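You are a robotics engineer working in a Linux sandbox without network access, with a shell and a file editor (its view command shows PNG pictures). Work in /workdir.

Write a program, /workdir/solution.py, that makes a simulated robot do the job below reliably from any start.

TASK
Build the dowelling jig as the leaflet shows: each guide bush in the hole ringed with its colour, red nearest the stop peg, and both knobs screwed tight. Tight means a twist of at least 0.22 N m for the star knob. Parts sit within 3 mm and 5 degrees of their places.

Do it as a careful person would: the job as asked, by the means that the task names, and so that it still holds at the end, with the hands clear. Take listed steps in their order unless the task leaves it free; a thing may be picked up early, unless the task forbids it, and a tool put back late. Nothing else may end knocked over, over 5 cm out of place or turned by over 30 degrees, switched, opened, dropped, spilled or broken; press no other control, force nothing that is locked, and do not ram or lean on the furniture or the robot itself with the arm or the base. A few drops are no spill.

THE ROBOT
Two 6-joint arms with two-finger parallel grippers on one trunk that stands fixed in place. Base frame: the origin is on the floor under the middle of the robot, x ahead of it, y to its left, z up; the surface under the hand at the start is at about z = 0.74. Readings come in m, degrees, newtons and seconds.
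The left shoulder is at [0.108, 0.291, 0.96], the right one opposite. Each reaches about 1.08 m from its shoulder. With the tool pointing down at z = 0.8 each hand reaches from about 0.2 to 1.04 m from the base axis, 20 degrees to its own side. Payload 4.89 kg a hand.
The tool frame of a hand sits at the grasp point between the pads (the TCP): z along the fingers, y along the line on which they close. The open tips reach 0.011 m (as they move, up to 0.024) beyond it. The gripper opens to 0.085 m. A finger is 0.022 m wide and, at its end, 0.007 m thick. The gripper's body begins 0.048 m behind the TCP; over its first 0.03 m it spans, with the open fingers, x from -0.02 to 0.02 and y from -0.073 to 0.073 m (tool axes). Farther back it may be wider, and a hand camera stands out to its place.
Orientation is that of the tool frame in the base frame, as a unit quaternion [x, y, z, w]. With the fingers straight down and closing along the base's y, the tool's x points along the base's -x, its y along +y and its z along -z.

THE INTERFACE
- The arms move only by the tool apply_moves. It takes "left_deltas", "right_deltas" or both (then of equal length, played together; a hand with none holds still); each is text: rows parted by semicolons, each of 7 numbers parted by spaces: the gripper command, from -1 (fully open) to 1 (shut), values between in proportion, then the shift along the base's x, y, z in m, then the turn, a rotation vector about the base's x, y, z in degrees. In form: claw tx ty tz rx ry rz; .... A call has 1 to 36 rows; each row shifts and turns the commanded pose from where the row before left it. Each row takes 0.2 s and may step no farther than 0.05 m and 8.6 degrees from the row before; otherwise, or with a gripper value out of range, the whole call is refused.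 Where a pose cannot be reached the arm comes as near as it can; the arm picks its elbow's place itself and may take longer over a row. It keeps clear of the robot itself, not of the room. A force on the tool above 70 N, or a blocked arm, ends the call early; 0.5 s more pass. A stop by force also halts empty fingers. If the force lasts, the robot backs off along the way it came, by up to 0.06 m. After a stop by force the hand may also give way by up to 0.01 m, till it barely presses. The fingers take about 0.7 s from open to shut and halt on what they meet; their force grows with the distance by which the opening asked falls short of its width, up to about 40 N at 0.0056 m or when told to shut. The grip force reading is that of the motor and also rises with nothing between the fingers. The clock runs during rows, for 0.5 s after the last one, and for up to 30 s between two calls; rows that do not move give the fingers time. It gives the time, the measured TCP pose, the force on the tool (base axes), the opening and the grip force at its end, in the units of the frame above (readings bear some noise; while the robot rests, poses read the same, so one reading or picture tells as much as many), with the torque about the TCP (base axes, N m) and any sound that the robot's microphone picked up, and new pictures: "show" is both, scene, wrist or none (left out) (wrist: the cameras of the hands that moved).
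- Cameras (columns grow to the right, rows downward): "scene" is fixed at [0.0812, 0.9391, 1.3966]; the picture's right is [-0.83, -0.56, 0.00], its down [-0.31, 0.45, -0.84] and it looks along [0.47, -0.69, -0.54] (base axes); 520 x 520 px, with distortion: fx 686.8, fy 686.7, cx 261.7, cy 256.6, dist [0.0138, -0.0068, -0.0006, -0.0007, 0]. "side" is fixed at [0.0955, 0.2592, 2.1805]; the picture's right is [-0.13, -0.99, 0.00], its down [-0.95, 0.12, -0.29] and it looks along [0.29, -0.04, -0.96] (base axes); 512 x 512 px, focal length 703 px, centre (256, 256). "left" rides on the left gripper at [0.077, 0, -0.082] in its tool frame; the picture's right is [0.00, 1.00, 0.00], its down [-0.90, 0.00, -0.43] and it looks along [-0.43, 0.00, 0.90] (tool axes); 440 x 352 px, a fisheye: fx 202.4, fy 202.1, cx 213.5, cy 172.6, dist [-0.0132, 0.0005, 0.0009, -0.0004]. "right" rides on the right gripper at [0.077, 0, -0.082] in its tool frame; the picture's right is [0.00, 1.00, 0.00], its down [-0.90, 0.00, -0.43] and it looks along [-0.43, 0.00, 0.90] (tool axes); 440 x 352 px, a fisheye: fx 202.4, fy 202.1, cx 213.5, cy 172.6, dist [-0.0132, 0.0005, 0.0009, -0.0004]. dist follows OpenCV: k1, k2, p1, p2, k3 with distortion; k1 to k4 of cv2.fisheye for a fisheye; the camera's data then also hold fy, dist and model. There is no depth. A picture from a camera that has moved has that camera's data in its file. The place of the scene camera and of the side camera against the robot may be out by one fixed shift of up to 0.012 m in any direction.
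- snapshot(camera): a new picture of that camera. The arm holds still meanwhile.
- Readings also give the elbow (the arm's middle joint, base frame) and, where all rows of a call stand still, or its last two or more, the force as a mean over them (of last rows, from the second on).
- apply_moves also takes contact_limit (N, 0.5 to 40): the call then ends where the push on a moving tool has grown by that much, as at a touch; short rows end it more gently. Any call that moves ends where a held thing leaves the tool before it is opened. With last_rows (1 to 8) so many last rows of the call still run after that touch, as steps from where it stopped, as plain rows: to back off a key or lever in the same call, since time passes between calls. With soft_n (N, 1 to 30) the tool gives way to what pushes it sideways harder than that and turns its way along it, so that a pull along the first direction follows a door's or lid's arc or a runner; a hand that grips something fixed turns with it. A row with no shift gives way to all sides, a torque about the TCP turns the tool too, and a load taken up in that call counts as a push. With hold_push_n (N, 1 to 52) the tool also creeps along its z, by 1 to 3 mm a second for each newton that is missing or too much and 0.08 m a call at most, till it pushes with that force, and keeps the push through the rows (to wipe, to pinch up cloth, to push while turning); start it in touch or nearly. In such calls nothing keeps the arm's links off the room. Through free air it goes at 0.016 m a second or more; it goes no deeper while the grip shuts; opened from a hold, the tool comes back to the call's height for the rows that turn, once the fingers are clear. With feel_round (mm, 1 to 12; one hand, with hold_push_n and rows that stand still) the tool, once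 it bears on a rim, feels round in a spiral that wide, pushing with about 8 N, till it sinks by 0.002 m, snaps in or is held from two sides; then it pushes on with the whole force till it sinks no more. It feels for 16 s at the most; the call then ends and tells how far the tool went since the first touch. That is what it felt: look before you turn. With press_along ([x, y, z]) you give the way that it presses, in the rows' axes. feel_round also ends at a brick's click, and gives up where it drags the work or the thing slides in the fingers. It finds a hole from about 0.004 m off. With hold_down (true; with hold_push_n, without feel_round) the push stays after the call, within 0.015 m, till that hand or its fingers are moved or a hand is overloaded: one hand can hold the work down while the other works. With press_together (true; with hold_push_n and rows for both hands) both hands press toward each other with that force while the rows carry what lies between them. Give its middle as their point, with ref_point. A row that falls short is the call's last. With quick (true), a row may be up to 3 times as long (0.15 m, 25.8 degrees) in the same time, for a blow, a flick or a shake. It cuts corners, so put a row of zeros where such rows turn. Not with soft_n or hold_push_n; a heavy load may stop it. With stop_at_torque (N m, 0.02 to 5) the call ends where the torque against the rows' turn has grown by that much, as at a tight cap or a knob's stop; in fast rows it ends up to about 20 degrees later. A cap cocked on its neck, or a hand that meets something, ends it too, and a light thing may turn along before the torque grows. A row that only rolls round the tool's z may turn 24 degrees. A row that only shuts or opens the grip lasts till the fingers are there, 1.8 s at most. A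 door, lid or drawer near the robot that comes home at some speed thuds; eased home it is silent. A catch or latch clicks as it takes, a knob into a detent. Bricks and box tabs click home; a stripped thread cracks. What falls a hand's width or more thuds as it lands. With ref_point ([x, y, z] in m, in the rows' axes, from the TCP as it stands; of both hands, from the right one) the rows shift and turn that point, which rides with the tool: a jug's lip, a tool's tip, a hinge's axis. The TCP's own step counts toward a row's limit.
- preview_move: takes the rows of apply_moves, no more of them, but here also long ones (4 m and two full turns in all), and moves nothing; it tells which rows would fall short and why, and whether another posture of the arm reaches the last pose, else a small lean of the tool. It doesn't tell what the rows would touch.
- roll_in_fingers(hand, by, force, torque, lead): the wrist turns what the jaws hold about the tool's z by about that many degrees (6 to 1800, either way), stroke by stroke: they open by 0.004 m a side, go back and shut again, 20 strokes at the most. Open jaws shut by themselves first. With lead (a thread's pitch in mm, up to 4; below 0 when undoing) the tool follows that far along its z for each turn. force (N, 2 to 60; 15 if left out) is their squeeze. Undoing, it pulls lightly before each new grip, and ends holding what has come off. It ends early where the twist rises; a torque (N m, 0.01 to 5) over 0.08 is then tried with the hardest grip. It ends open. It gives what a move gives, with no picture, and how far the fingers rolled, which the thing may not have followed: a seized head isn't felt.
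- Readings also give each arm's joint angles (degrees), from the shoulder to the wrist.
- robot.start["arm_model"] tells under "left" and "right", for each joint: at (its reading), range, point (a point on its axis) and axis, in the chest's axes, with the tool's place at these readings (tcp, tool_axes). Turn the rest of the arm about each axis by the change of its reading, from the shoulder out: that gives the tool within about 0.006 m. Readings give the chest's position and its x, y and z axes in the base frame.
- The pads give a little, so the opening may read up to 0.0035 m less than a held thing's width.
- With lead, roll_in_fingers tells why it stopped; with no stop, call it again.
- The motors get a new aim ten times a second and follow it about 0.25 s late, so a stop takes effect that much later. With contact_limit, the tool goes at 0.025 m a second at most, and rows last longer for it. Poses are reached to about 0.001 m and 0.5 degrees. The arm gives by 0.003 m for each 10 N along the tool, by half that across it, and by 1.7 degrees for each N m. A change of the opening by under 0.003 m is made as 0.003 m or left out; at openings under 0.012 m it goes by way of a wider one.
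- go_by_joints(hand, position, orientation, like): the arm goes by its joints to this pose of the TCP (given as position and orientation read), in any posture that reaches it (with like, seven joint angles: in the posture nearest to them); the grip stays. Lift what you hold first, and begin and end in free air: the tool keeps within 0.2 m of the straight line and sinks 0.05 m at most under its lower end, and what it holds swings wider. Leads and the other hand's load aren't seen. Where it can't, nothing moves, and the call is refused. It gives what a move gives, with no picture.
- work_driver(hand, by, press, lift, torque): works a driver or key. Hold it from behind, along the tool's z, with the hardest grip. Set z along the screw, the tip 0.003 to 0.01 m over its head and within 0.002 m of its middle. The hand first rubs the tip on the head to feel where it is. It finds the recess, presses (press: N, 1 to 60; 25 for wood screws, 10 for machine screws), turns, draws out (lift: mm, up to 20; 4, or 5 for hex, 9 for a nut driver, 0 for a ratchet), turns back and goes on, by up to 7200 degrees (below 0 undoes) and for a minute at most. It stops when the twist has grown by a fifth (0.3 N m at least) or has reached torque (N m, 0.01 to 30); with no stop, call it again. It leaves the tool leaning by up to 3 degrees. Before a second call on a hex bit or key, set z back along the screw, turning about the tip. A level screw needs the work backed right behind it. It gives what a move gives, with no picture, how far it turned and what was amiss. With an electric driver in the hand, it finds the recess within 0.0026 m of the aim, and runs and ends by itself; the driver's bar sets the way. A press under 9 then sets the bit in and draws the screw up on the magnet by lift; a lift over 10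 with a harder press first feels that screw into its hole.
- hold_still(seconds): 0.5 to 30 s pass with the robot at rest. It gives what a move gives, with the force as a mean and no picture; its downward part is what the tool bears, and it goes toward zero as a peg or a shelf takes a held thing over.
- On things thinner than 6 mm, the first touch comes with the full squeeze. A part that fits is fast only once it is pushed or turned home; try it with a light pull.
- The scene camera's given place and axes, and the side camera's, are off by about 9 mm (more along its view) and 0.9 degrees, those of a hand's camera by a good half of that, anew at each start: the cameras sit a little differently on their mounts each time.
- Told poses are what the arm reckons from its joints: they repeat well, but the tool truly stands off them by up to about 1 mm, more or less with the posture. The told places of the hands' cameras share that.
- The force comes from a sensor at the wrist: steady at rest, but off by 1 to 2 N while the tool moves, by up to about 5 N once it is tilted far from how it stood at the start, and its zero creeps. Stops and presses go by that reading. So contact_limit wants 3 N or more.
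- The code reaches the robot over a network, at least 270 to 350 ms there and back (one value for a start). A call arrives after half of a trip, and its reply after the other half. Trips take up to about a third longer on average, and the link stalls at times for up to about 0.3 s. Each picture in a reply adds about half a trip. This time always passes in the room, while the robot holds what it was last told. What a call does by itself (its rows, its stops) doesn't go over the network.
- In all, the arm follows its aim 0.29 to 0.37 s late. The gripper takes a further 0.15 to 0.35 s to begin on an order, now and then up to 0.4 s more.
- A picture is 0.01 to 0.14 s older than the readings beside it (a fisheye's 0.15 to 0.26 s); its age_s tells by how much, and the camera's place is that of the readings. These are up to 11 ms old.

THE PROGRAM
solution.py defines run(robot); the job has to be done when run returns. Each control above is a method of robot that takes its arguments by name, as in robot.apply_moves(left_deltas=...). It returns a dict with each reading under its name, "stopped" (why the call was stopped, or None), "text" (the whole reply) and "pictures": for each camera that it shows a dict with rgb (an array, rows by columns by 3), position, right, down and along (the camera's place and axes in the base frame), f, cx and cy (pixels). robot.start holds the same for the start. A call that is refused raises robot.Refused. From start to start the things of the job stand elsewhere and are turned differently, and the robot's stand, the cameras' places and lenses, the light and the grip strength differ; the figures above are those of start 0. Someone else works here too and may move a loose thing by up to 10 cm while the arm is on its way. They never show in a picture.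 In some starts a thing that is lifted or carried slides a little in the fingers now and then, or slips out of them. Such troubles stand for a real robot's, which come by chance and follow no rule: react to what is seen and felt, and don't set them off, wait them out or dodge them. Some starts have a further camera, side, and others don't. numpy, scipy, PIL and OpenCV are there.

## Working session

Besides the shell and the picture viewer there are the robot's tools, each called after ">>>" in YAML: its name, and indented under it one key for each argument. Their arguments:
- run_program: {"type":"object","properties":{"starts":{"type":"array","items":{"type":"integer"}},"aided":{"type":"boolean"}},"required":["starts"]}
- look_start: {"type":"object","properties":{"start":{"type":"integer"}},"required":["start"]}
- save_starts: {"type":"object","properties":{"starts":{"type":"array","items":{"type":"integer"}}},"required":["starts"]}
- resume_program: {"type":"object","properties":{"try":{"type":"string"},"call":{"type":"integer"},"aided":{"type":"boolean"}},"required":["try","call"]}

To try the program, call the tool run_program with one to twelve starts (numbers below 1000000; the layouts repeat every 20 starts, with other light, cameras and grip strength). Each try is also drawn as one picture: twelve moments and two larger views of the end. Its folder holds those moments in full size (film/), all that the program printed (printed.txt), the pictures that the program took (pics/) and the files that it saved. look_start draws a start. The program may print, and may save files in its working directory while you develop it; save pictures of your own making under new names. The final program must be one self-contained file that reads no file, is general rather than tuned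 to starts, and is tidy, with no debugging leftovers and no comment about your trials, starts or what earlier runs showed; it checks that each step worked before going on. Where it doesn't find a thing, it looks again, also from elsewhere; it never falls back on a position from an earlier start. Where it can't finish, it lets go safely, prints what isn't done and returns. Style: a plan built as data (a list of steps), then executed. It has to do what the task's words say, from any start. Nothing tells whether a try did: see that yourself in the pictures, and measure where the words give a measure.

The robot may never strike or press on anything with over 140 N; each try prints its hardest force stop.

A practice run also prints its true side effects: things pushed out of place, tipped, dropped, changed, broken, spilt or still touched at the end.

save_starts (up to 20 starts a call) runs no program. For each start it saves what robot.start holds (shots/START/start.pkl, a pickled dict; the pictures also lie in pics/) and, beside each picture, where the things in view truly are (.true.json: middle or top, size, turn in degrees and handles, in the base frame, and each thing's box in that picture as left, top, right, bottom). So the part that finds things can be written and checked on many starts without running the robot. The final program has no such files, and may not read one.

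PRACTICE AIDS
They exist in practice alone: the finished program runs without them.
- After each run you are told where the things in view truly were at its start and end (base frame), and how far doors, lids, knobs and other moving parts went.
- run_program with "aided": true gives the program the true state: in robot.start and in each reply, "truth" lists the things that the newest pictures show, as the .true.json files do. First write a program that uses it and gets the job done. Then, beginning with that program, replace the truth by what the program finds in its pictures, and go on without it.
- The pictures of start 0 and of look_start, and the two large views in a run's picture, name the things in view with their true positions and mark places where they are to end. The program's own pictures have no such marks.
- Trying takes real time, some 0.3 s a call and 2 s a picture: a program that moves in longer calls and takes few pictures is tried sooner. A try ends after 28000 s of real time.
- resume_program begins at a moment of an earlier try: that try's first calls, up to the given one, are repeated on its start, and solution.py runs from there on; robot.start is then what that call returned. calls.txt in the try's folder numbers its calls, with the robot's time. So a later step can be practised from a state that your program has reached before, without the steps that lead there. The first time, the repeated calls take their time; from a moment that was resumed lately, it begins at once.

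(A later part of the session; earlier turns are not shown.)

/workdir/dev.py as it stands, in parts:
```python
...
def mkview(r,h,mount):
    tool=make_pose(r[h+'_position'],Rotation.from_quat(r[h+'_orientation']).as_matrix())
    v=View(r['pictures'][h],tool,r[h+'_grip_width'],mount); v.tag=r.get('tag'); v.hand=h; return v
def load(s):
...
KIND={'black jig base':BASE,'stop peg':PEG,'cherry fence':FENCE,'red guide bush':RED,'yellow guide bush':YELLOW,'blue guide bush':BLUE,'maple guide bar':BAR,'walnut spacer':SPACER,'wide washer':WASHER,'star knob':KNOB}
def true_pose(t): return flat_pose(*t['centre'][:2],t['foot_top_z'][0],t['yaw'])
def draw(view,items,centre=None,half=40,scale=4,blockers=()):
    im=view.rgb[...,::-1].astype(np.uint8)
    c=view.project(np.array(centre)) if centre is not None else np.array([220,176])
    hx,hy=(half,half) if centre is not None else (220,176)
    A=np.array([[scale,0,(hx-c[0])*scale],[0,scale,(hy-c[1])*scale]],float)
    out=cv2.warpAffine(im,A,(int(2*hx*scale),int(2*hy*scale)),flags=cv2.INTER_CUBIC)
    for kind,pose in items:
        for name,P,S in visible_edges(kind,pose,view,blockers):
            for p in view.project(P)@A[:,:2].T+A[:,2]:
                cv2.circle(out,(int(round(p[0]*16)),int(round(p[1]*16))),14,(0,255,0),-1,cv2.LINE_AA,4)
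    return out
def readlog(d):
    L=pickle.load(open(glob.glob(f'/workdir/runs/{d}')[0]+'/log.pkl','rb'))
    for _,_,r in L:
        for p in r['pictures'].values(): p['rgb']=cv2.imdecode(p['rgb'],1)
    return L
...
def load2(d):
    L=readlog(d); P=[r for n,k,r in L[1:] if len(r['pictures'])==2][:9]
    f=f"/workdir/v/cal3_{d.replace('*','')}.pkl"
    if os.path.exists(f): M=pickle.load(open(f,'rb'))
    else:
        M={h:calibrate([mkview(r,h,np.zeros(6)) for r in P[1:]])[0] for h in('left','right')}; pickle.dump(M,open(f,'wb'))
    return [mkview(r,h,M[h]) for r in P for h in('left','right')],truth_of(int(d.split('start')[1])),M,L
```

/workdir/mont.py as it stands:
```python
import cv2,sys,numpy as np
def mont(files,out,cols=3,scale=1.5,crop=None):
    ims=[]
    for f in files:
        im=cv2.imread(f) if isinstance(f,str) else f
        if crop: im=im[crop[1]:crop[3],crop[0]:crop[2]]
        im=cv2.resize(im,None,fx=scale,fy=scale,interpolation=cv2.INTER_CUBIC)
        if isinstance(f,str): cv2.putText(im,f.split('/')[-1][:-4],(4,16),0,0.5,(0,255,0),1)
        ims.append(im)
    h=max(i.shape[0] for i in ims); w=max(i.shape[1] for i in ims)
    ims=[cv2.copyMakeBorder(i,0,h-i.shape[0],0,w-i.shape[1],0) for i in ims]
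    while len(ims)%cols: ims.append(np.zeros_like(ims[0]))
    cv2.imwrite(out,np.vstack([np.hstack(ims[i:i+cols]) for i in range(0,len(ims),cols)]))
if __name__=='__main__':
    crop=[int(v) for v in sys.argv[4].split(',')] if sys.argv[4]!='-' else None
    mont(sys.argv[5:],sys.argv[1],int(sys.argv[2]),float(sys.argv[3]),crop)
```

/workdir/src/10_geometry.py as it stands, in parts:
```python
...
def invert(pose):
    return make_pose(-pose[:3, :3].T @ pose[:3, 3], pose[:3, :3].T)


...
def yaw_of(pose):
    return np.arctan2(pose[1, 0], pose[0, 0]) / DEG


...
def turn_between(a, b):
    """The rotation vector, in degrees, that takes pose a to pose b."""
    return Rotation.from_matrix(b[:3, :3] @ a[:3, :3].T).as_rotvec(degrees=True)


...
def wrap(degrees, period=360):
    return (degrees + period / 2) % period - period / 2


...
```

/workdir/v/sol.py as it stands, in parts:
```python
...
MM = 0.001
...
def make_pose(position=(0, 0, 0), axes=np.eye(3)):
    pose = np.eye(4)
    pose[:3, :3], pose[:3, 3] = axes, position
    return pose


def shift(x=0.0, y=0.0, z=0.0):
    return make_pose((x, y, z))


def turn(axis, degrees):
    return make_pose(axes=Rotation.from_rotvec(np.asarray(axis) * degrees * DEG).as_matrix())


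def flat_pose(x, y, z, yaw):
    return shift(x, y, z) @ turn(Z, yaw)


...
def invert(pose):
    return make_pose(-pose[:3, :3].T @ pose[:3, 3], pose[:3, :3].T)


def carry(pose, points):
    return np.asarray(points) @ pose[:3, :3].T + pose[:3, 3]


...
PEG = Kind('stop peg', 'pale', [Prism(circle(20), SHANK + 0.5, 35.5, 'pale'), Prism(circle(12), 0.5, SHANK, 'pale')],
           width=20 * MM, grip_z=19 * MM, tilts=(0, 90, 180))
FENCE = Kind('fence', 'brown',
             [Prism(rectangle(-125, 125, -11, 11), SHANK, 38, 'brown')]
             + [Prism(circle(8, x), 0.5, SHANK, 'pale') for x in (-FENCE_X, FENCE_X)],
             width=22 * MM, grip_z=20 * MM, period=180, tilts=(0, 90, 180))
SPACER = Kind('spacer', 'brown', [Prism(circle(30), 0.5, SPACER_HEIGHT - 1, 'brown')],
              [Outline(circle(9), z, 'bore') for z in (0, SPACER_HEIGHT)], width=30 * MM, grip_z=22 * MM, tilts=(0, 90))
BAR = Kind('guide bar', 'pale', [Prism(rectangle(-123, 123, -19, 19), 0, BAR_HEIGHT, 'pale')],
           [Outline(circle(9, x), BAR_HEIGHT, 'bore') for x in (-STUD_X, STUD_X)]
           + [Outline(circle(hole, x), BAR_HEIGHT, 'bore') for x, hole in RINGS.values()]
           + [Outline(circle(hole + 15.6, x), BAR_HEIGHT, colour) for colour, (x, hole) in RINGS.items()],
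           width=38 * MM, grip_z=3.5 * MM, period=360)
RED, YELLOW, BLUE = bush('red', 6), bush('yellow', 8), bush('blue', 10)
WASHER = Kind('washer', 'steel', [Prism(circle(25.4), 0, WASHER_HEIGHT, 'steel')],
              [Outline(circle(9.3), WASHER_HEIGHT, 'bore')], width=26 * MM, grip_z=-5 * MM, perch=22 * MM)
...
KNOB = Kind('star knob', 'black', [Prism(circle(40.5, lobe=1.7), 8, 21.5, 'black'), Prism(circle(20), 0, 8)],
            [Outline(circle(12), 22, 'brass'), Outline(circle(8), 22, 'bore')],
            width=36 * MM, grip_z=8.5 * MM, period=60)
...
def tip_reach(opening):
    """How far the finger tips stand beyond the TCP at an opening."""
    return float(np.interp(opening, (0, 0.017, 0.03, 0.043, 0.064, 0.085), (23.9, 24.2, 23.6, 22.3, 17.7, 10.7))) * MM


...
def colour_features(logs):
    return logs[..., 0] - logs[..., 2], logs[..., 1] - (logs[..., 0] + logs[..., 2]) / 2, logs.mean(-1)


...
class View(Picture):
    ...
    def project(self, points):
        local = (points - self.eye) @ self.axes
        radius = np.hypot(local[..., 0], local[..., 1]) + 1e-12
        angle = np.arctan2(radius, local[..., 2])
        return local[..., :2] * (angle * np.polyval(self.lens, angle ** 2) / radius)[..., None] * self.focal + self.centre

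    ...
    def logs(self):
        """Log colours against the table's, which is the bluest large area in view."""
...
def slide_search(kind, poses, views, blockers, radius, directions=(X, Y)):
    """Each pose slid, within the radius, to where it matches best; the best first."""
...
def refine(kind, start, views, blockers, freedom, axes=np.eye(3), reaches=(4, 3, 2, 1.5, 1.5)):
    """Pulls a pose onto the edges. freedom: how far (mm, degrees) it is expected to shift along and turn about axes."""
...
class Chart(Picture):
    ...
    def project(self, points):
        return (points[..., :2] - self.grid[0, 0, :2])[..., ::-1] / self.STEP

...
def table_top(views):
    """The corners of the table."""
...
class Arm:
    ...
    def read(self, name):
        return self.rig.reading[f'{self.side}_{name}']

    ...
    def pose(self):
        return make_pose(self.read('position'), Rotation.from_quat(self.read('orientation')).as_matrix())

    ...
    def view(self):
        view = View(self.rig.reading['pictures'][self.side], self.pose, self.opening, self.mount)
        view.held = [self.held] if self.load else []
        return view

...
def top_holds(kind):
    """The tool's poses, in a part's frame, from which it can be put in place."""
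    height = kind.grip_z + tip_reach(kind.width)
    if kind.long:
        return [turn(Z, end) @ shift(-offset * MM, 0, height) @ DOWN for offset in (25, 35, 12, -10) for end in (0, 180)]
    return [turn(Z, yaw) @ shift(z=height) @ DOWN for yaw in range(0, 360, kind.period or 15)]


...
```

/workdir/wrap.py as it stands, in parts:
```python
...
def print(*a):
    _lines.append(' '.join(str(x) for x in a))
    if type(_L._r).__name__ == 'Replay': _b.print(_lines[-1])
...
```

```bash
cd /workdir; cat > t12.py <<'E'
from dev import *
H={PEG:36,FENCE:39,SPACER:34,BAR:18,RED:26,YELLOW:26,BLUE:26,WASHER:3,KNOB:22}
for d in sys.argv[1:]:
    L=readlog(d); out={}
    for i,(n,k,r) in enumerate(L):
        for h in r['pictures']:
            if i<10 or r[h+'_grasp_force']<15: continue
            tool=make_pose(r[h+'_position'],Rotation.from_quat(r[h+'_orientation']).as_matrix())
            for t in r.get('truth',[]):
                kd=KIND.get(t['name'])
                if kd in H:
                    p=carry(invert(tool),t['centre'])/MM
                    if abs(p[0])<50 and abs(p[1])<8 and 0<p[2]<45:
                        out.setdefault(kd.name,[]).append(f"{i}({p[0]:.0f},{p[2]-(kd.grip_z/MM+tip_reach(kd.width)/MM-H[kd]/2):.0f},t{t['tilt']})")
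    print(d)
    for k,v in out.items(): print('  ',k,' '.join(v[:8]))
E
python3 t12.py 011_start{60,65,68,77,78}; grep -A60 '^SECOND WASHER' runs/011_start68/out.txt | cut -c1-130 | head -24;  grep -A200 '^GUIDE BAR' runs/011_start78/out.txt | cut -c1-150 | grep -v -E 'seen|^  at|hold cost|grip' | head -110
```

```text
011_start60
   stop peg 27(-1,-1,t0) 28(-1,-1,t0)
   fence 41(45,-10,t45) 48(-24,3,t0) 49(-24,3,t1) 54(-24,2,t0) 55(-24,3,t1) 60(-25,2,t0) 61(-25,2,t1) 66(-25,2,t0)
011_start65
   stop peg 22(-17,-9,t45) 29(-0,1,t1) 30(-0,1,t1)
   fence 45(-24,-1,t1) 46(-24,-1,t1) 52(-25,-1,t0) 53(-24,-0,t1) 58(-25,-0,t1) 59(-25,-1,t1) 64(-24,-1,t0) 65(-25,0,t0)
011_start68
   stop peg 16(1,1,t1) 17(1,1,t1)
   fence 28(-25,-5,t1) 29(-25,-5,t1)
   spacer 41(-1,1,t1) 42(-1,1,t1) 52(-0,1,t1) 53(-1,1,t0)
   guide bar 67(-24,0,t0) 68(-25,1,t0)
   red bush 80(-0,0,t0) 81(-0,0,t1)
   yellow bush 93(-0,0,t0) 94(0,0,t0)
   blue bush 105(1,1,t1) 106(1,1,t0)
   washer 119(0,0,t1) 120(1,-0,t0) 130(-0,-0,t1) 131(-0,0,t1)
011_start77
   stop peg 24(1,-0,t1) 25(1,-1,t1)
   fence 37(-25,4,t3) 38(-24,4,t2) 43(-24,4,t1) 44(-25,4,t1) 50(-25,4,t0) 51(-24,4,t1) 56(-24,4,t0) 57(-23,9,t4)
011_start78
   stop peg 22(0,-1,t1) 23(1,-0,t1)
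   fence 35(-25,-0,t1) 36(-25,-1,t1)
   spacer 50(-2,0,t0) 51(-1,0,t1) 63(1,0,t1) 64(1,-1,t0)
   guide bar 83(-26,-1,t1) 84(-26,-0,t2)
   red bush 95(-0,-0,t1) 96(-1,-0,t0)
   yellow bush 111(-0,3,t0) 112(-0,3,t0) 120(-0,3,t1) 121(-0,3,t1)
   blue bush 135(-1,-1,t1) 136(-1,-1,t0)
   washer 148(1,1,t1) 149(1,0,t1) 159(1,-1,t1) 160(2,0,t1)
   star knob 170(1,-1,t1) 171(1,-2,t2) 172(1,-1,t2) 173(-0,-2,t1) 174(1,-1,t1) 175(1,-2,t2) 176(1,-2,t1) 177(1,-2,t1)
SECOND WASHER 125 421.7
  hold cost 0.00 right
  seen 0.65 [0.05 0.03] 0
  seen 0.79 [0.6  0.33] 0
  at [ 0.47 -0.03 -0.42] None
  grip 0.0248 32.6
  load 0.59 [0.12 0.56 0.01] [ 0.    0.03 -0.  ] 0.0248
  jig 0.63 [0.85 0.2 ] 0.11
  load 0.47 [0.36 0.28 0.02] [ 0.    0.01 -0.  ] 0.0248
  jig 0.61 [ 0.05 -0.52] -0.04
  lowered [ 0.22  0.26 15.75] [-0.02 -0.04 -0.14] [-0.7, 0.0, 0.9] -0.03 0.0248 ['stopped in row 5 (right hand): the force on the 
  lowered [ 0.22  0.26 15.75] [-0.02 -0.04 -0.14] [-0.4, 0.3, 0.7] -0.01 0.0248 ['stopped in row 3 (right hand): the force on the 
  felt [-2.63  1.12  2.89] [-0.14  0.06 -0.14] [-0.1, 0.5, 1.1] -0.01 0.0248 ['the right tool went since the first touch: [-0.0028
  lowered [-2.63  1.13  7.28] [-0.14  0.06 -0.14] [-0.2, 0.2, -0.3] -0.02 0.0248 []
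  jig 0.46 [-1.26 -1.71] -0.13
  placed 0.61 [-6.91 -0.03 -0.  ]
  jig 0.15 [ 7.14 -1.11] -0.04
  find_jig 0.21 [-2.63 -0.88] 0.42
Trouble: the jig is not to be seen.
Traceback (most recent call last):
  File "solution.py", line 1481, in run
    try: _run(_L)
         ~~~~^^^^
  File "solution.py", line 1441, in run
GUIDE BAR 69 260.4
  DROP stopped in row 8 (left hand): the held thing left the tool; the commanded pose is now the measured one [573.7  301.13 923.09]
Trouble: the guide bar slipped out of the fingers.
guide bar [(0.79, array([581.85, 370.62, 748.27]), 2)]
  load 0.88 [-0.18 -0.43 -0.94] [ 0.01 -0.19  0.28] 0.0381
  jig 0.56 [-1.49  0.41] 0.01
  load 0.90 [ 0.25  0.01 -0.11] [ 0.01  0.05 -0.03] 0.0381
  jig 0.48 [ 0.06 -0.97] -0.11
  lowered [0.03 0.33 0.36] [ 0.37 -0.1  -0.3 ] [-0.6, 0.1, 3.9] -0.04 0.0381 []
  pushed [0.11 0.45 0.13] [ 0.46 -0.02 -0.3 ] [-0.7, -0.2, 8.6] -0.05 0.0381 []
  jig 0.37 [-0.03  0.53] -0.06
  placed 0.83 [0.28 0.09 0.  ]
RED BUSH 90 331.0
  load 0.89 [-0.01  0.44  0.05] [ 0.   -0.03  0.  ] 0.0187
  jig 0.80 [-0.17 -0.27] -0.09
  load 0.86 [-0.27 -0.33  0.04] [ 0.   -0.02  0.  ] 0.0187
  jig 0.80 [ 0.17 -0.05] 0.0
  lowered [-0.66 -0.23 -1.21] [0.25 0.08 0.23] [-0.5, 0.2, 1.7] -0.02 0.0187 []
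  pushed [-0.41 -0.44 -1.31] [0.15 0.13 0.23] [-2.9, 2.0, 12.3] -0.04 0.0187 []
  jig 0.77 [-0.51 -0.17] 0.22
  placed 0.50 [ 0.04 -0.29 -0.  ]
YELLOW BUSH 102 363.2
Trouble: the yellow bush is not where it was.
yellow bush [(0.98, array([425.91, 303.54, 760.  ]), 0)]
  load 0.85 [ 2.92 -0.05  0.02] [-0.  0.  0.] 0.0218
  jig 0.75 [ 0.2  -0.11] -0.05
  load 0.85 [-0.19 -0.37  0.  ] [-0.    0.01 -0.  ] 0.0218
  jig 0.75 [-0.08  0.01] 0.02
  lowered [-0.56  0.27 15.52] [-0.12  0.12 -0.02] [-1.3, 0.5, 0.8] -0.03 0.0218 ['stopped in row 3 (left hand): the force on the tool changed by as mu
  lowered [-0.43  0.32 15.42] [-0.12  0.12 -0.02] [-1.1, 1.0, 1.2] -0.02 0.0218 ['stopped in row 2 (left hand): the force on the tool changed by as mu
  felt [-0.99 -0.36  1.98] [ 0.34 -0.8  -0.01] [-0.7, 0.0, 0.5] -0.01 0.0218 ['the left tool went since the first touch: [-0.0013, 0.001, -0.0135]', '
  lowered [-0.99 -0.36  1.98] [ 0.34 -0.8  -0.01] [-0.4, -0.1, 0.3] 0.0 0.0218 ['stopped in row 3 (left hand): the force on the tool changed by as muc
  pushed [-0.73 -0.26  1.88] [ 0.34 -0.8  -0.01] [-2.7, 1.5, 11.4] -0.02 0.0218 []
  pushed [-0.29  0.18  1.68] [ 0.56 -0.93 -0.01] [-6.5, 4.2, 29.4] 0.0 0.0218 []
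Trouble: the yellow bush does not go home.
  load 0.87 [0.35 0.3  0.03] [-0.    0.02  0.  ] 0.0218
  jig 0.73 [ 0.46 -0.8 ] -0.16
  load 0.86 [-0.11  0.11  0.01] [-0.    0.03  0.  ] 0.0218
  jig 0.75 [0.08 0.05] -0.03
  lowered [-0.3  -0.06 15.3 ] [ 0.38  0.01 -0.24] [-0.3, 0.0, -0.4] -0.02 0.0218 ['stopped in row 3 (left hand): the force on the tool changed by as m
  lowered [-0.28  0.47 15.1 ] [ 0.38  0.01 -0.24] [-0.6, 0.7, 0.4] -0.01 0.0218 ['stopped in row 3 (left hand): the force on the tool changed by as mu
  felt [-1.    0.    1.49] [ 0.57 -0.28 -0.4 ] [-0.3, 0.8, 1.0] -0.01 0.0218 ['the left tool went since the first touch: [-0.0009, 0.0007, -0.0133]', 
  lowered [-1.    0.    1.49] [ 0.57 -0.28 -0.4 ] [-0.3, 0.2, 0.2] -0.01 0.0218 ['stopped in row 2 (left hand): the force on the tool changed by as mu
  pushed [-0.83  0.15  1.49] [ 0.57 -0.28 -0.4 ] [-3.0, 1.7, 11.3] -0.02 0.0218 []
  jig 0.66 [ 0.27 -0.83] -0.03
  placed 0.56 [-0.01 -0.11  0.  ]
BLUE BUSH 130 443.0
  load 0.93 [-1.34 -0.43 -0.01] [ 0.    0.01 -0.  ] 0.0248
  jig 0.62 [-0.14 -0.2 ] 0.03
  load 0.81 [ 0.31 -0.04 -0.01] [ 0.01  0.01 -0.  ] 0.0248
  jig 0.62 [0.13 0.21] -0.05
  lowered [ 0.47  0.11 -1.49] [-0.05 -0.13 -0.16] [-0.7, 0.0, 0.4] -0.02 0.0248 []
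  pushed [ 0.67  0.18 -1.99] [-0.16 -0.18 -0.16] [-3.0, 1.9, 11.7] -0.03 0.0248 []
  jig 0.56 [0.03 0.24] 0.03
  placed 0.72 [-0.48  0.3  -0.  ]
FIRST WASHER 142 476.8
  load 0.46 [-0.29  0.1   0.07] [-0.    0.05  0.  ] 0.0248
  jig 0.68 [ 1.16 -0.14] 0.04
  load 0.46 [ 0.53 -0.39  0.09] [ 0.    0.06 -0.  ] 0.0248
  jig 0.70 [-0.15  0.01] 0.05
  lowered [0.53 0.07 6.78] [-0.04 -0.2   0.33] [-0.5, 0.0, -0.3] -0.01 0.0248 []
  jig 0.69 [0.13 0.12] -0.03
  placed 0.70 [-0.21 -0.03  0.  ]
SECOND WASHER 154 511.1
  load 0.55 [ 0.01 -0.18  0.05] [ 0.    0.03 -0.  ] 0.0248
  jig 0.65 [0.6  0.03] -0.1
  load 0.55 [0.26 0.26 0.02] [ 0.  0. -0.] 0.0248
  jig 0.55 [-0.57  0.43] 0.14
  lowered [0.66 0.21 7.6 ] [ 0.03 -0.16  0.23] [0.4, 2.5, 0.4] 0.01 0.0248 []
  jig 0.56 [0.81 1.39] 0.91
  placed 0.57 [-0.22 -0.73  0.  ]
FIRST KNOB 165 541.1
  load 0.74 [ 0.59  0.17 -0.06] [-0.   -0.09  0.04] 0.0357
  jig 0.44 [-0.45 -4.32] -1.54
  load 0.72 [-1.06 -0.43 -0.05] [-0.   -0.05  0.13] 0.0357
  jig 0.27 [ 1.27 -6.45] 4.14
Trouble: the jig is not where it was.
  load 0.77 [-0.1   0.23 -0.04] [-0.01 -0.07  0.23] 0.0357
  jig 0.37 [ 0.94 -8.43] 4.6
  find_jig 0.23 [10.65  1.94] 2.6
  load 0.79 [ 0.27 -0.35 -0.04] [ 0.   -0.06 -0.36] 0.0357
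  jig 0.30 [ 0.57 -8.49] 4.5
  find_jig 0.23 [10.37  1.67] 2.23
  load 0.75 [-0.07  0.42 -0.03] [-0.   -0.06 -0.24] 0.0354
  jig 0.34 [ 0.77 -8.62] 4.78
  find_jig 0.26 [ 3.43 -0.99] 3.33
  load 0.09 [-1.97  5.1  -0.05] [ 0.   -0.01 -0.12] 0.0354
  jig 0.01 [-10.2  -10.06] -1.5
Trouble: the jig is not where it was.
  load 0.08 [-0.78  5.17  0.  ] [ 0.   -0.   -0.16] 0.0354
  jig 0.15 [-3.33 -0.3 ] 1.45
  find_jig 0.08 [5.23 6.96] -2.23
  load 0.08 [-1.56 -2.79 -0.01] [-0.    0.    0.43] 0.0354
  jig 0.12 [-2.63 -1.1 ] 1.56
  find_jig 0.14 [-13.07   3.98] 1.72
Stopped, as the first knob could not be fitted.
Not done: first knob, second knob
```

```bash
cd /workdir; python3 - <<'E'
from dev import *
P=flat_pose(0.5,0.1,0.74,33.3)
for i in range(40):
    P=(turn(Z,0.1)@P)@invert(P)@P
    if i%8==7: print(i,np.abs(P[:3,:3]@P[:3,:3].T-np.eye(3)).max())
for s in range(20,40):
    V,T=load(s)
    lf=[t for t in T if 'leaflet' in t['name']][0]
    tab=table_top(V)
    base=[t for t in T if 'base' in t['name']][0]
    L=flat_pose(*lf['centre'],lf['yaw'])@shift(y=-0.096)
    studs=carry(true_pose(base),[[-0.105,0.02,0],[0.105,0.02,0]])
    ps=[t for t in T if t is not lf]
    print(s,f"foot {L[0,3]:.3f} far-foot {np.sort(tab[:,0])[2:]-L[0,3]} near {tab[:,0].min():.2f} y {tab[:,1].min():.2f} {tab[:,1].max():.2f} partx-foot {max(t['centre'][0] for t in ps)-L[0,3]:.3f} party {min(t['centre'][1] for t in ps):.2f} {max(t['centre'][1] for t in ps):.2f} stud {carry(invert(L),studs)[:,1].max():.3f}")
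E
```

```text
7 8.08242361927114e-13
15 5.2983857301569515e-09
23 3.4734138262937364e-05
31 0.25572286154101986
39 nan
20 foot 0.789 far-foot [0.23 0.23] near 0.36 y -0.47 0.69 partx-foot -0.041 party -0.21 0.95 stud -0.187
21 foot 0.854 far-foot [0.21 0.21] near 0.41 y -0.62 0.54 partx-foot -0.103 party -0.38 0.89 stud -0.107
22 foot 0.689 far-foot [0.23 0.23] near 0.26 y -0.57 0.59 partx-foot -0.033 party -0.39 0.36 stud -0.154
23 foot 0.697 far-foot [0.22 0.22] near 0.26 y -0.62 0.54 partx-foot -0.052 party -0.38 0.89 stud -0.180
24 foot 0.797 far-foot [0.22 0.22] near 0.36 y -0.62 0.54 partx-foot -0.010 party -0.43 0.81 stud -0.170
25 foot 0.813 far-foot [0.26 0.26] near 0.41 y -0.67 0.49 partx-foot -0.106 party -0.39 0.83 stud -0.113
26 foot 0.809 far-foot [0.21 0.21] near 0.35 y -0.57 0.59 partx-foot -0.070 party -0.38 0.85 stud -0.215
27 foot 0.804 far-foot [0.22 0.22] near 0.36 y -0.52 0.64 partx-foot -0.087 party -0.34 0.44 stud -0.134
28 foot 0.810 far-foot [0.21 0.21] near 0.36 y -0.52 0.64 partx-foot -0.095 party -0.36 0.91 stud -0.087
29 foot 0.876 far-foot [0.19 0.2 ] near 0.40 y -0.63 0.55 partx-foot 0.011 party -0.45 0.89 stud -0.221
30 foot 0.769 far-foot [0.25 0.25] near 0.35 y -0.62 0.55 partx-foot 0.066 party -0.36 0.89 stud -0.154
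31 foot 0.888 far-foot [0.23 0.23] near 0.45 y -0.47 0.69 partx-foot -0.055 party -0.22 0.47 stud -0.172
32 foot 0.748 far-foot [0.22 0.22] near 0.31 y -0.57 0.59 partx-foot -0.048 party -0.36 0.40 stud -0.108
33 foot 0.816 far-foot [0.21 0.21] near 0.35 y -0.62 0.54 partx-foot -0.060 party -0.34 0.81 stud -0.234
34 foot 0.711 far-foot [0.21 0.21] near 0.26 y -0.57 0.59 partx-foot -0.003 party -0.29 0.85 stud -0.180
35 foot 0.856 far-foot [0.22 0.22] near 0.41 y -0.67 0.49 partx-foot -0.062 party -0.43 0.83 stud -0.097
36 foot 0.909 far-foot [0.21 0.21] near 0.45 y -0.57 0.59 partx-foot -0.071 party -0.29 0.39 stud -0.226
37 foot 0.804 far-foot [0.22 0.22] near 0.36 y -0.62 0.54 partx-foot -0.076 party -0.38 0.34 stud -0.120
38 foot 0.758 far-foot [0.22 0.22] near 0.31 y -0.53 0.64 partx-foot -0.065 party -0.37 0.45 stud -0.187
39 foot 0.841 far-foot [0.23 0.23] near 0.41 y -0.52 0.64 partx-foot -0.032 party -0.34 0.91 stud -0.081<stdin>:4: RuntimeWarning: overflow encountered in matmul
<stdin>:5: RuntimeWarning: invalid value encountered in matmul
```

```bash
cd /workdir; python3 - <<'E'
def sub(f,a,b,n=1):
    s=open(f).read(); assert s.count(a)>=1,(f,a); open(f,'w').write(s.replace(a,b) if n==0 else s.replace(a,b,n))
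sub('src/10_geometry.py',"    return make_pose(-pose[:3, :3].T @ pose[:3, 3], pose[:3, :3].T)","    return np.linalg.inv(pose)")
E
cat > loads.py <<'E'
from dev import *
H={PEG:36,FENCE:39,SPACER:34,BAR:18,RED:26,YELLOW:26,BLUE:26,WASHER:3,KNOB:22}
def load_cases(dirs):
    C=[]
    for d in dirs:
        _,_,M,L=load2(d)
        for i,(n,k,r) in enumerate(L):
            for h in r['pictures']:
                if h not in('left','right') or i<10 or r[h+'_grasp_force']<15: continue
                tool=make_pose(r[h+'_position'],Rotation.from_quat(r[h+'_orientation']).as_matrix())
                if tool[2,2]>-0.99: continue
                for t in r.get('truth',[]):
                    kd=KIND.get(t['name'])
                    if kd in H:
                        p=carry(invert(tool),t['centre'])/MM
                        if abs(p[0])<50 and abs(p[1])<8 and 0<p[2]<45 and t['tilt']<20:
                            holds=top_holds(kd)
                            if kd.long:
                                hold=min(holds,key=lambda g:abs(carry(invert(g),[0,0,0.01])[0]/MM-p[0])+abs(wrap(yaw_of(tool@invert(g))-t['yaw']))/10)
                            else: hold=holds[0]
                            nom=carry(invert(hold),[0,0,H[kd]/2*MM])/MM
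                            C.append((d,i,kd,r,h,M[h],invert(hold),p-nom,t['tilt']))
    return C
if __name__=='__main__':
    C=load_cases(sys.argv[1:])
    pickle.dump([(c[0],c[1],c[2].name,{k:v for k,v in c[3].items() if k!='text'})+c[4:] for c in C],open('v/loads.pkl','wb')); print(len(C))
E
python3 loads.py 011_start{60,65,68,77,78}
cat > t13.py <<'E'
from dev import *
from loads import H
K={k.name:k for k in H}
C=pickle.load(open('v/loads.pkl','rb'))
def est(kind,nom,view,freedom,reaches):
    axes=view.tool[:3,:3]
    guess=slide_search(kind,[view.tool@nom],[view],[],6*MM,directions=axes.T[:2])[0]
    return refine(kind,guess.pose,[view],[],freedom,axes,reaches=reaches)
cnt={}
for d,i,kn,r,h,m,nom,tr,tilt in C:
    kind=K[kn]; cnt[d,kn]=cnt.get((d,kn),0)+1
    if cnt[d,kn]>2: continue
    v=mkview(r,h,m); o=f'{d[-2:]} {i:3d} {kn[:6]:6s} true {np.round(tr,1)} t{tilt}'
    for fr,re in (((3,0.7,3,0.3,3,1),(6,4,3,2,1.5,1.5)),) if kind.long else (((3,0.7,3,0.3,0.5,3),(3,2,1.5,1.5)),):
        s=est(kind,nom,v,fr,re); l=invert(v.tool)@s.pose; c=[0,0,H[kind]/2*MM]
        o+=f' | {s.match:.2f} {np.round((carry(l,c)-carry(nom,c))/MM,1)} {turn_between(nom,l)[1]:.1f}'
    print(o)
E
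python3 t13.py | sort -k3,3 -s
```

```text
98
68 105 blue b true [1.4 0.1 1.4] t1 | 0.76 [0.  0.3 1.1] -0.0
68 106 blue b true [ 0.7 -0.8  0.9] t0 | 0.59 [0.5 0.2 0.4] 0.0
78 135 blue b true [-0.7 -0.4 -0.9] t1 | 0.93 [-1.4 -0.5  0.1] 0.0
78 136 blue b true [-1.5  0.1 -0.6] t0 | 0.80 [-1.1 -0.4  0.1] 0.0
60  48 fence  true [0.6 0.7 2.5] t0 | 0.87 [-0.1  0.1  1.9] -0.9
60  49 fence  true [0.8 0.  3.4] t1 | 0.93 [ 0.  -0.1  1.4] -1.2
65  45 fence  true [ 0.9  0.5 -0.9] t1 | 0.93 [ 0.2 -0.4 -0.4] -0.5
65  46 fence  true [ 0.6 -0.4 -0.6] t1 | 0.90 [-0.9 -0.  -2.9] -0.4
68  28 fence  true [-0.5 -0.4 -4.6] t1 | 0.54 [-0.5  0.5 -1. ] 0.6
68  29 fence  true [-0.3 -0.7 -4.8] t1 | 0.69 [-0.4  0.9 -0.6] 1.0
77  37 fence  true [ 0.2 -0.2  4. ] t3 | 0.78 [-0.2  1.   2.1] 2.4
77  38 fence  true [ 1.1 -0.2  4. ] t2 | 0.73 [-0.8  1.2 -0.2] 1.6
78  35 fence  true [-0.   0.  -0.2] t1 | 0.91 [ 0.2 -0.1 -0.7] -0.1
78  36 fence  true [ 0.   0.4 -0.6] t1 | 0.74 [-1.   0.4 -2.5] 1.3
68  67 guide  true [0.9 0.5 0.2] t0 | 0.87 [-0.5  0.5  0.5] 0.2
68  68 guide  true [0.3 0.5 0.8] t0 | 0.91 [-1.   0.4  0.3] 0.2
78  83 guide  true [-1.3 -0.2 -0.6] t1 | 0.88 [-0.2 -0.4 -1. ] -0.2
78  84 guide  true [-0.6 -0.4 -0.3] t2 | 0.90 [ 0.1 -0.5 -1. ] -0.1
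68  80 red bu true [-0.5 -0.1  0.2] t0 | 0.72 [-1.5  0.4  1.6] 0.0
68  81 red bu true [-0.4  0.1  0.1] t1 | 0.77 [-2.2  0.6  2.2] 0.0
78  95 red bu true [-0.5 -0.1 -0.2] t1 | 0.90 [-0.6  0.4  0.9] -0.0
78  96 red bu true [-0.7 -0.2 -0.4] t0 | 0.87 [-1.   0.2  1. ] -0.0
68  41 spacer true [-0.7 -0.1  0.5] t1 | 0.52 [0.4 0.7 0.4] 0.0
68  42 spacer true [-0.6  0.1  0.7] t1 | 0.55 [ 0.4  1.1 -0.1] -0.0
78  50 spacer true [-1.6  0.1  0.2] t0 | 0.66 [-0.8  1.   1.2] -0.1
78  51 spacer true [-1.   0.1  0.4] t1 | 0.62 [-0.2  1.2  0.4] -0.0
78 170 star k true [ 1.1  0.4 -0.6] t1 | 0.74 [ 1.4  0.1 -1. ] -0.1
78 171 star k true [ 0.6  0.7 -1.6] t2 | 0.71 [-0.  -0.4 -0.6] -0.0
60  27 stop p true [-0.5  0.1 -1.3] t0 | 0.56 [-2.1 -0.8  0.3] 0.0
60  28 stop p true [-1.  -0.  -0.7] t0 | 0.40 [-2.  -1.7  0.5] 0.0
65  29 stop p true [-0.2 -0.5  1.3] t1 | 0.55 [-0.1  0.7  0.1] 0.0
65  30 stop p true [-0.   0.1  1.1] t1 | 0.55 [ 0.2  0.7 -0.3] 0.0
68  16 stop p true [0.6 0.2 1. ] t1 | 0.69 [-0.1  0.7  0.2] -0.0
68  17 stop p true [1.  0.  0.8] t1 | 0.59 [-0.8 -2.9  0.5] -0.0
77  24 stop p true [ 1.1 -0.  -0.5] t1 | 0.11 [-1.5 -0.4  0.7] 0.0
77  25 stop p true [ 1.1 -0.7 -0.7] t1 | 0.04 [-5.9  2.8  0.1] -0.0
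78  22 stop p true [ 0.5  0.3 -0.8] t1 | 0.73 [-1.9 -0.5  0.3] 0.0
78  23 stop p true [ 1.1  0.1 -0.5] t1 | 0.46 [-1.3 -0.2  0.3] -0.0
68 119 washer true [ 0.5 -0.4  0. ] t1 | 0.65 [-0.2  0.3  1. ] 0.0
68 120 washer true [ 0.6 -0.  -0.3] t0 | 0.66 [-0.2  0.6  1.5] 0.0
78 148 washer true [1.2 0.2 0.6] t1 | 0.46 [-0.9  0.3  1.4] 0.0
78 149 washer true [ 1.3 -0.6  0.3] t1 | 0.47 [-0.7 -0.1  1.3] 0.0
68  93 yellow true [-0.3  0.2  0.4] t0 | 0.78 [-1.7  0.6  0.8] 0.0
68  94 yellow true [ 0.4 -0.4  0.1] t0 | 0.76 [-1.1  0.3  0.4] -0.0
78 111 yellow true [-0.1  0.1  3. ] t0 | 0.91 [ 2.  -0.   1.3] -0.0
78 112 yellow true [-0.4 -0.6  3. ] t0 | 0.85 [ 2.5 -0.4  0.3] 0.0
```

```bash
cd /workdir; cat > t14.py <<'E'
from dev import *
from loads import H
K={k.name:k for k in H}
C=pickle.load(open('v/loads.pkl','rb'))
ims=[];cnt={}
for d,i,kn,r,h,m,nom,tr,tilt in C:
    kind=K[kn]
    if kind is not PEG: continue
    v=mkview(r,h,m); pose=v.tool@nom; c=carry(pose,kind.middle)
    a=draw(v,[(kind,pose)],c-0.004*Z,40,4)
    p=v.project(c); f=colour_features(v.logs[int(p[1])+8,int(p[0])])
    print(d,i,np.array(f),np.array(colour_features(v.logs[int(p[1])-10,int(p[0])])),np.array(colour_features(v.logs[int(p[1])-42,int(p[0])+14])))
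    ims.append(a)
mont(ims,'v/m.png',5,1)
E
python3 t14.py
```

```text
Traceback (most recent call last):
  File "/workdir/t14.py", line 10, in <module>
    a=draw(v,[(kind,pose)],c-0.004*Z,40,4)
  File "/workdir/dev.py", line 39, in draw
    for name,P,S in visible_edges(kind,pose,view,blockers):
                    ~~~~~~~~~~~~~^^^^^^^^^^^^^^^^^^^^^^^^^
  File "/workdir/v/sol.py", line 517, in visible_edges
    others = members + blockers + view.held
             ~~~~~~~~^~~~~~~~~~
TypeError: can only concatenate list (not "tuple") to list
```

View /workdir/v/m.png

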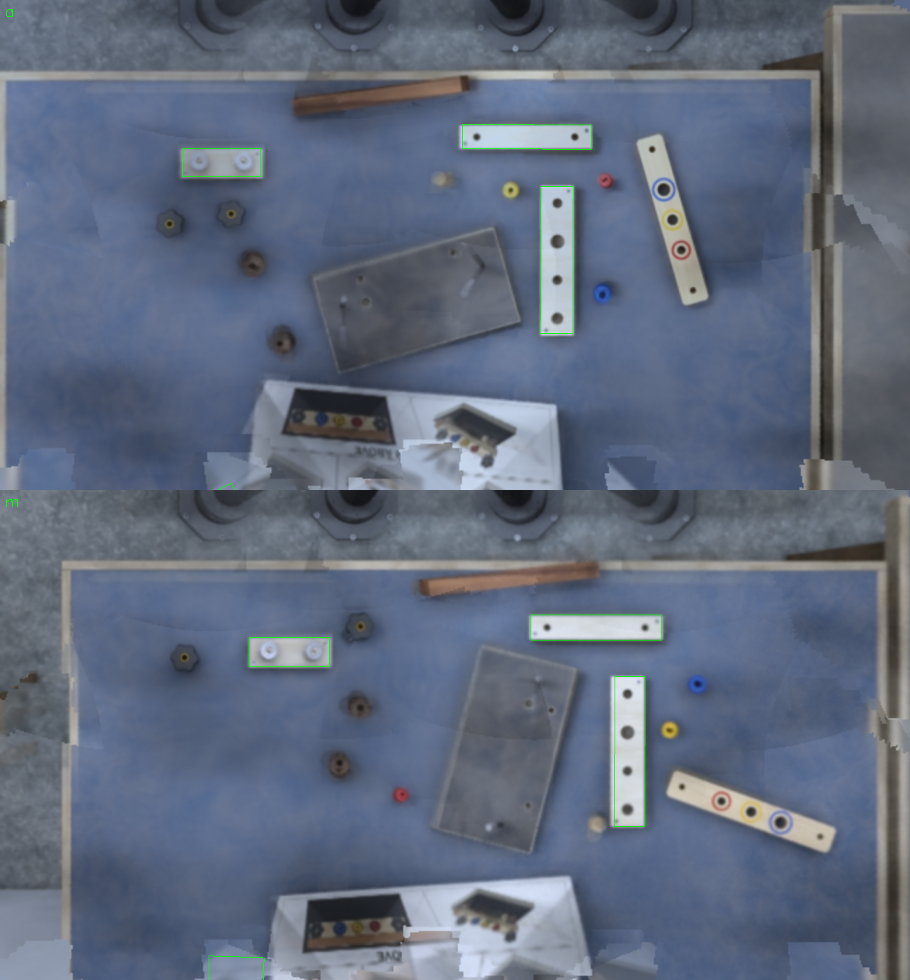

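```bash
cd /workdir; sed -i 's/scale=4,blockers=()/scale=4,blockers=[]/' dev.py; python3 t14.py
```

```text
011_start60 27 [ 0.57  0.07 -0.46] [ 0.63  0.08 -0.06] [ 0.2   0.02 -0.05]
011_start60 28 [ 0.56  0.07 -0.53] [ 0.61  0.08 -0.09] [ 0.22  0.01 -0.87]
011_start65 29 [ 0.56  0.1  -0.48] [ 0.57  0.08 -0.05] [ 0.27  0.04 -0.61]
011_start65 30 [ 0.55  0.08 -0.39] [ 0.56  0.09 -0.01] [ 0.24  0.02 -0.64]
011_start68 16 [ 0.56  0.07 -0.31] [0.6  0.1  0.08] [ 0.22  0.01 -0.44]
011_start68 17 [ 0.53  0.08 -0.27] [ 0.54  0.09 -0.13] [0.21 0.02 0.73]
011_start77 24 [ 0.54  0.08 -0.86] [ 0.57  0.08 -0.41] [ 0.23  0.02 -0.42]
011_start77 25 [ 0.55  0.07 -0.88] [ 0.58  0.08 -0.46] [ 0.24 -0.01 -1.15]
011_start78 22 [ 0.57  0.07 -0.61] [ 0.58  0.08 -0.07] [ 0.27  0.01 -0.5 ]
011_start78 23 [ 0.62  0.04 -0.55] [ 0.59  0.09 -0.12] [ 0.28  0.04 -0.78]
```

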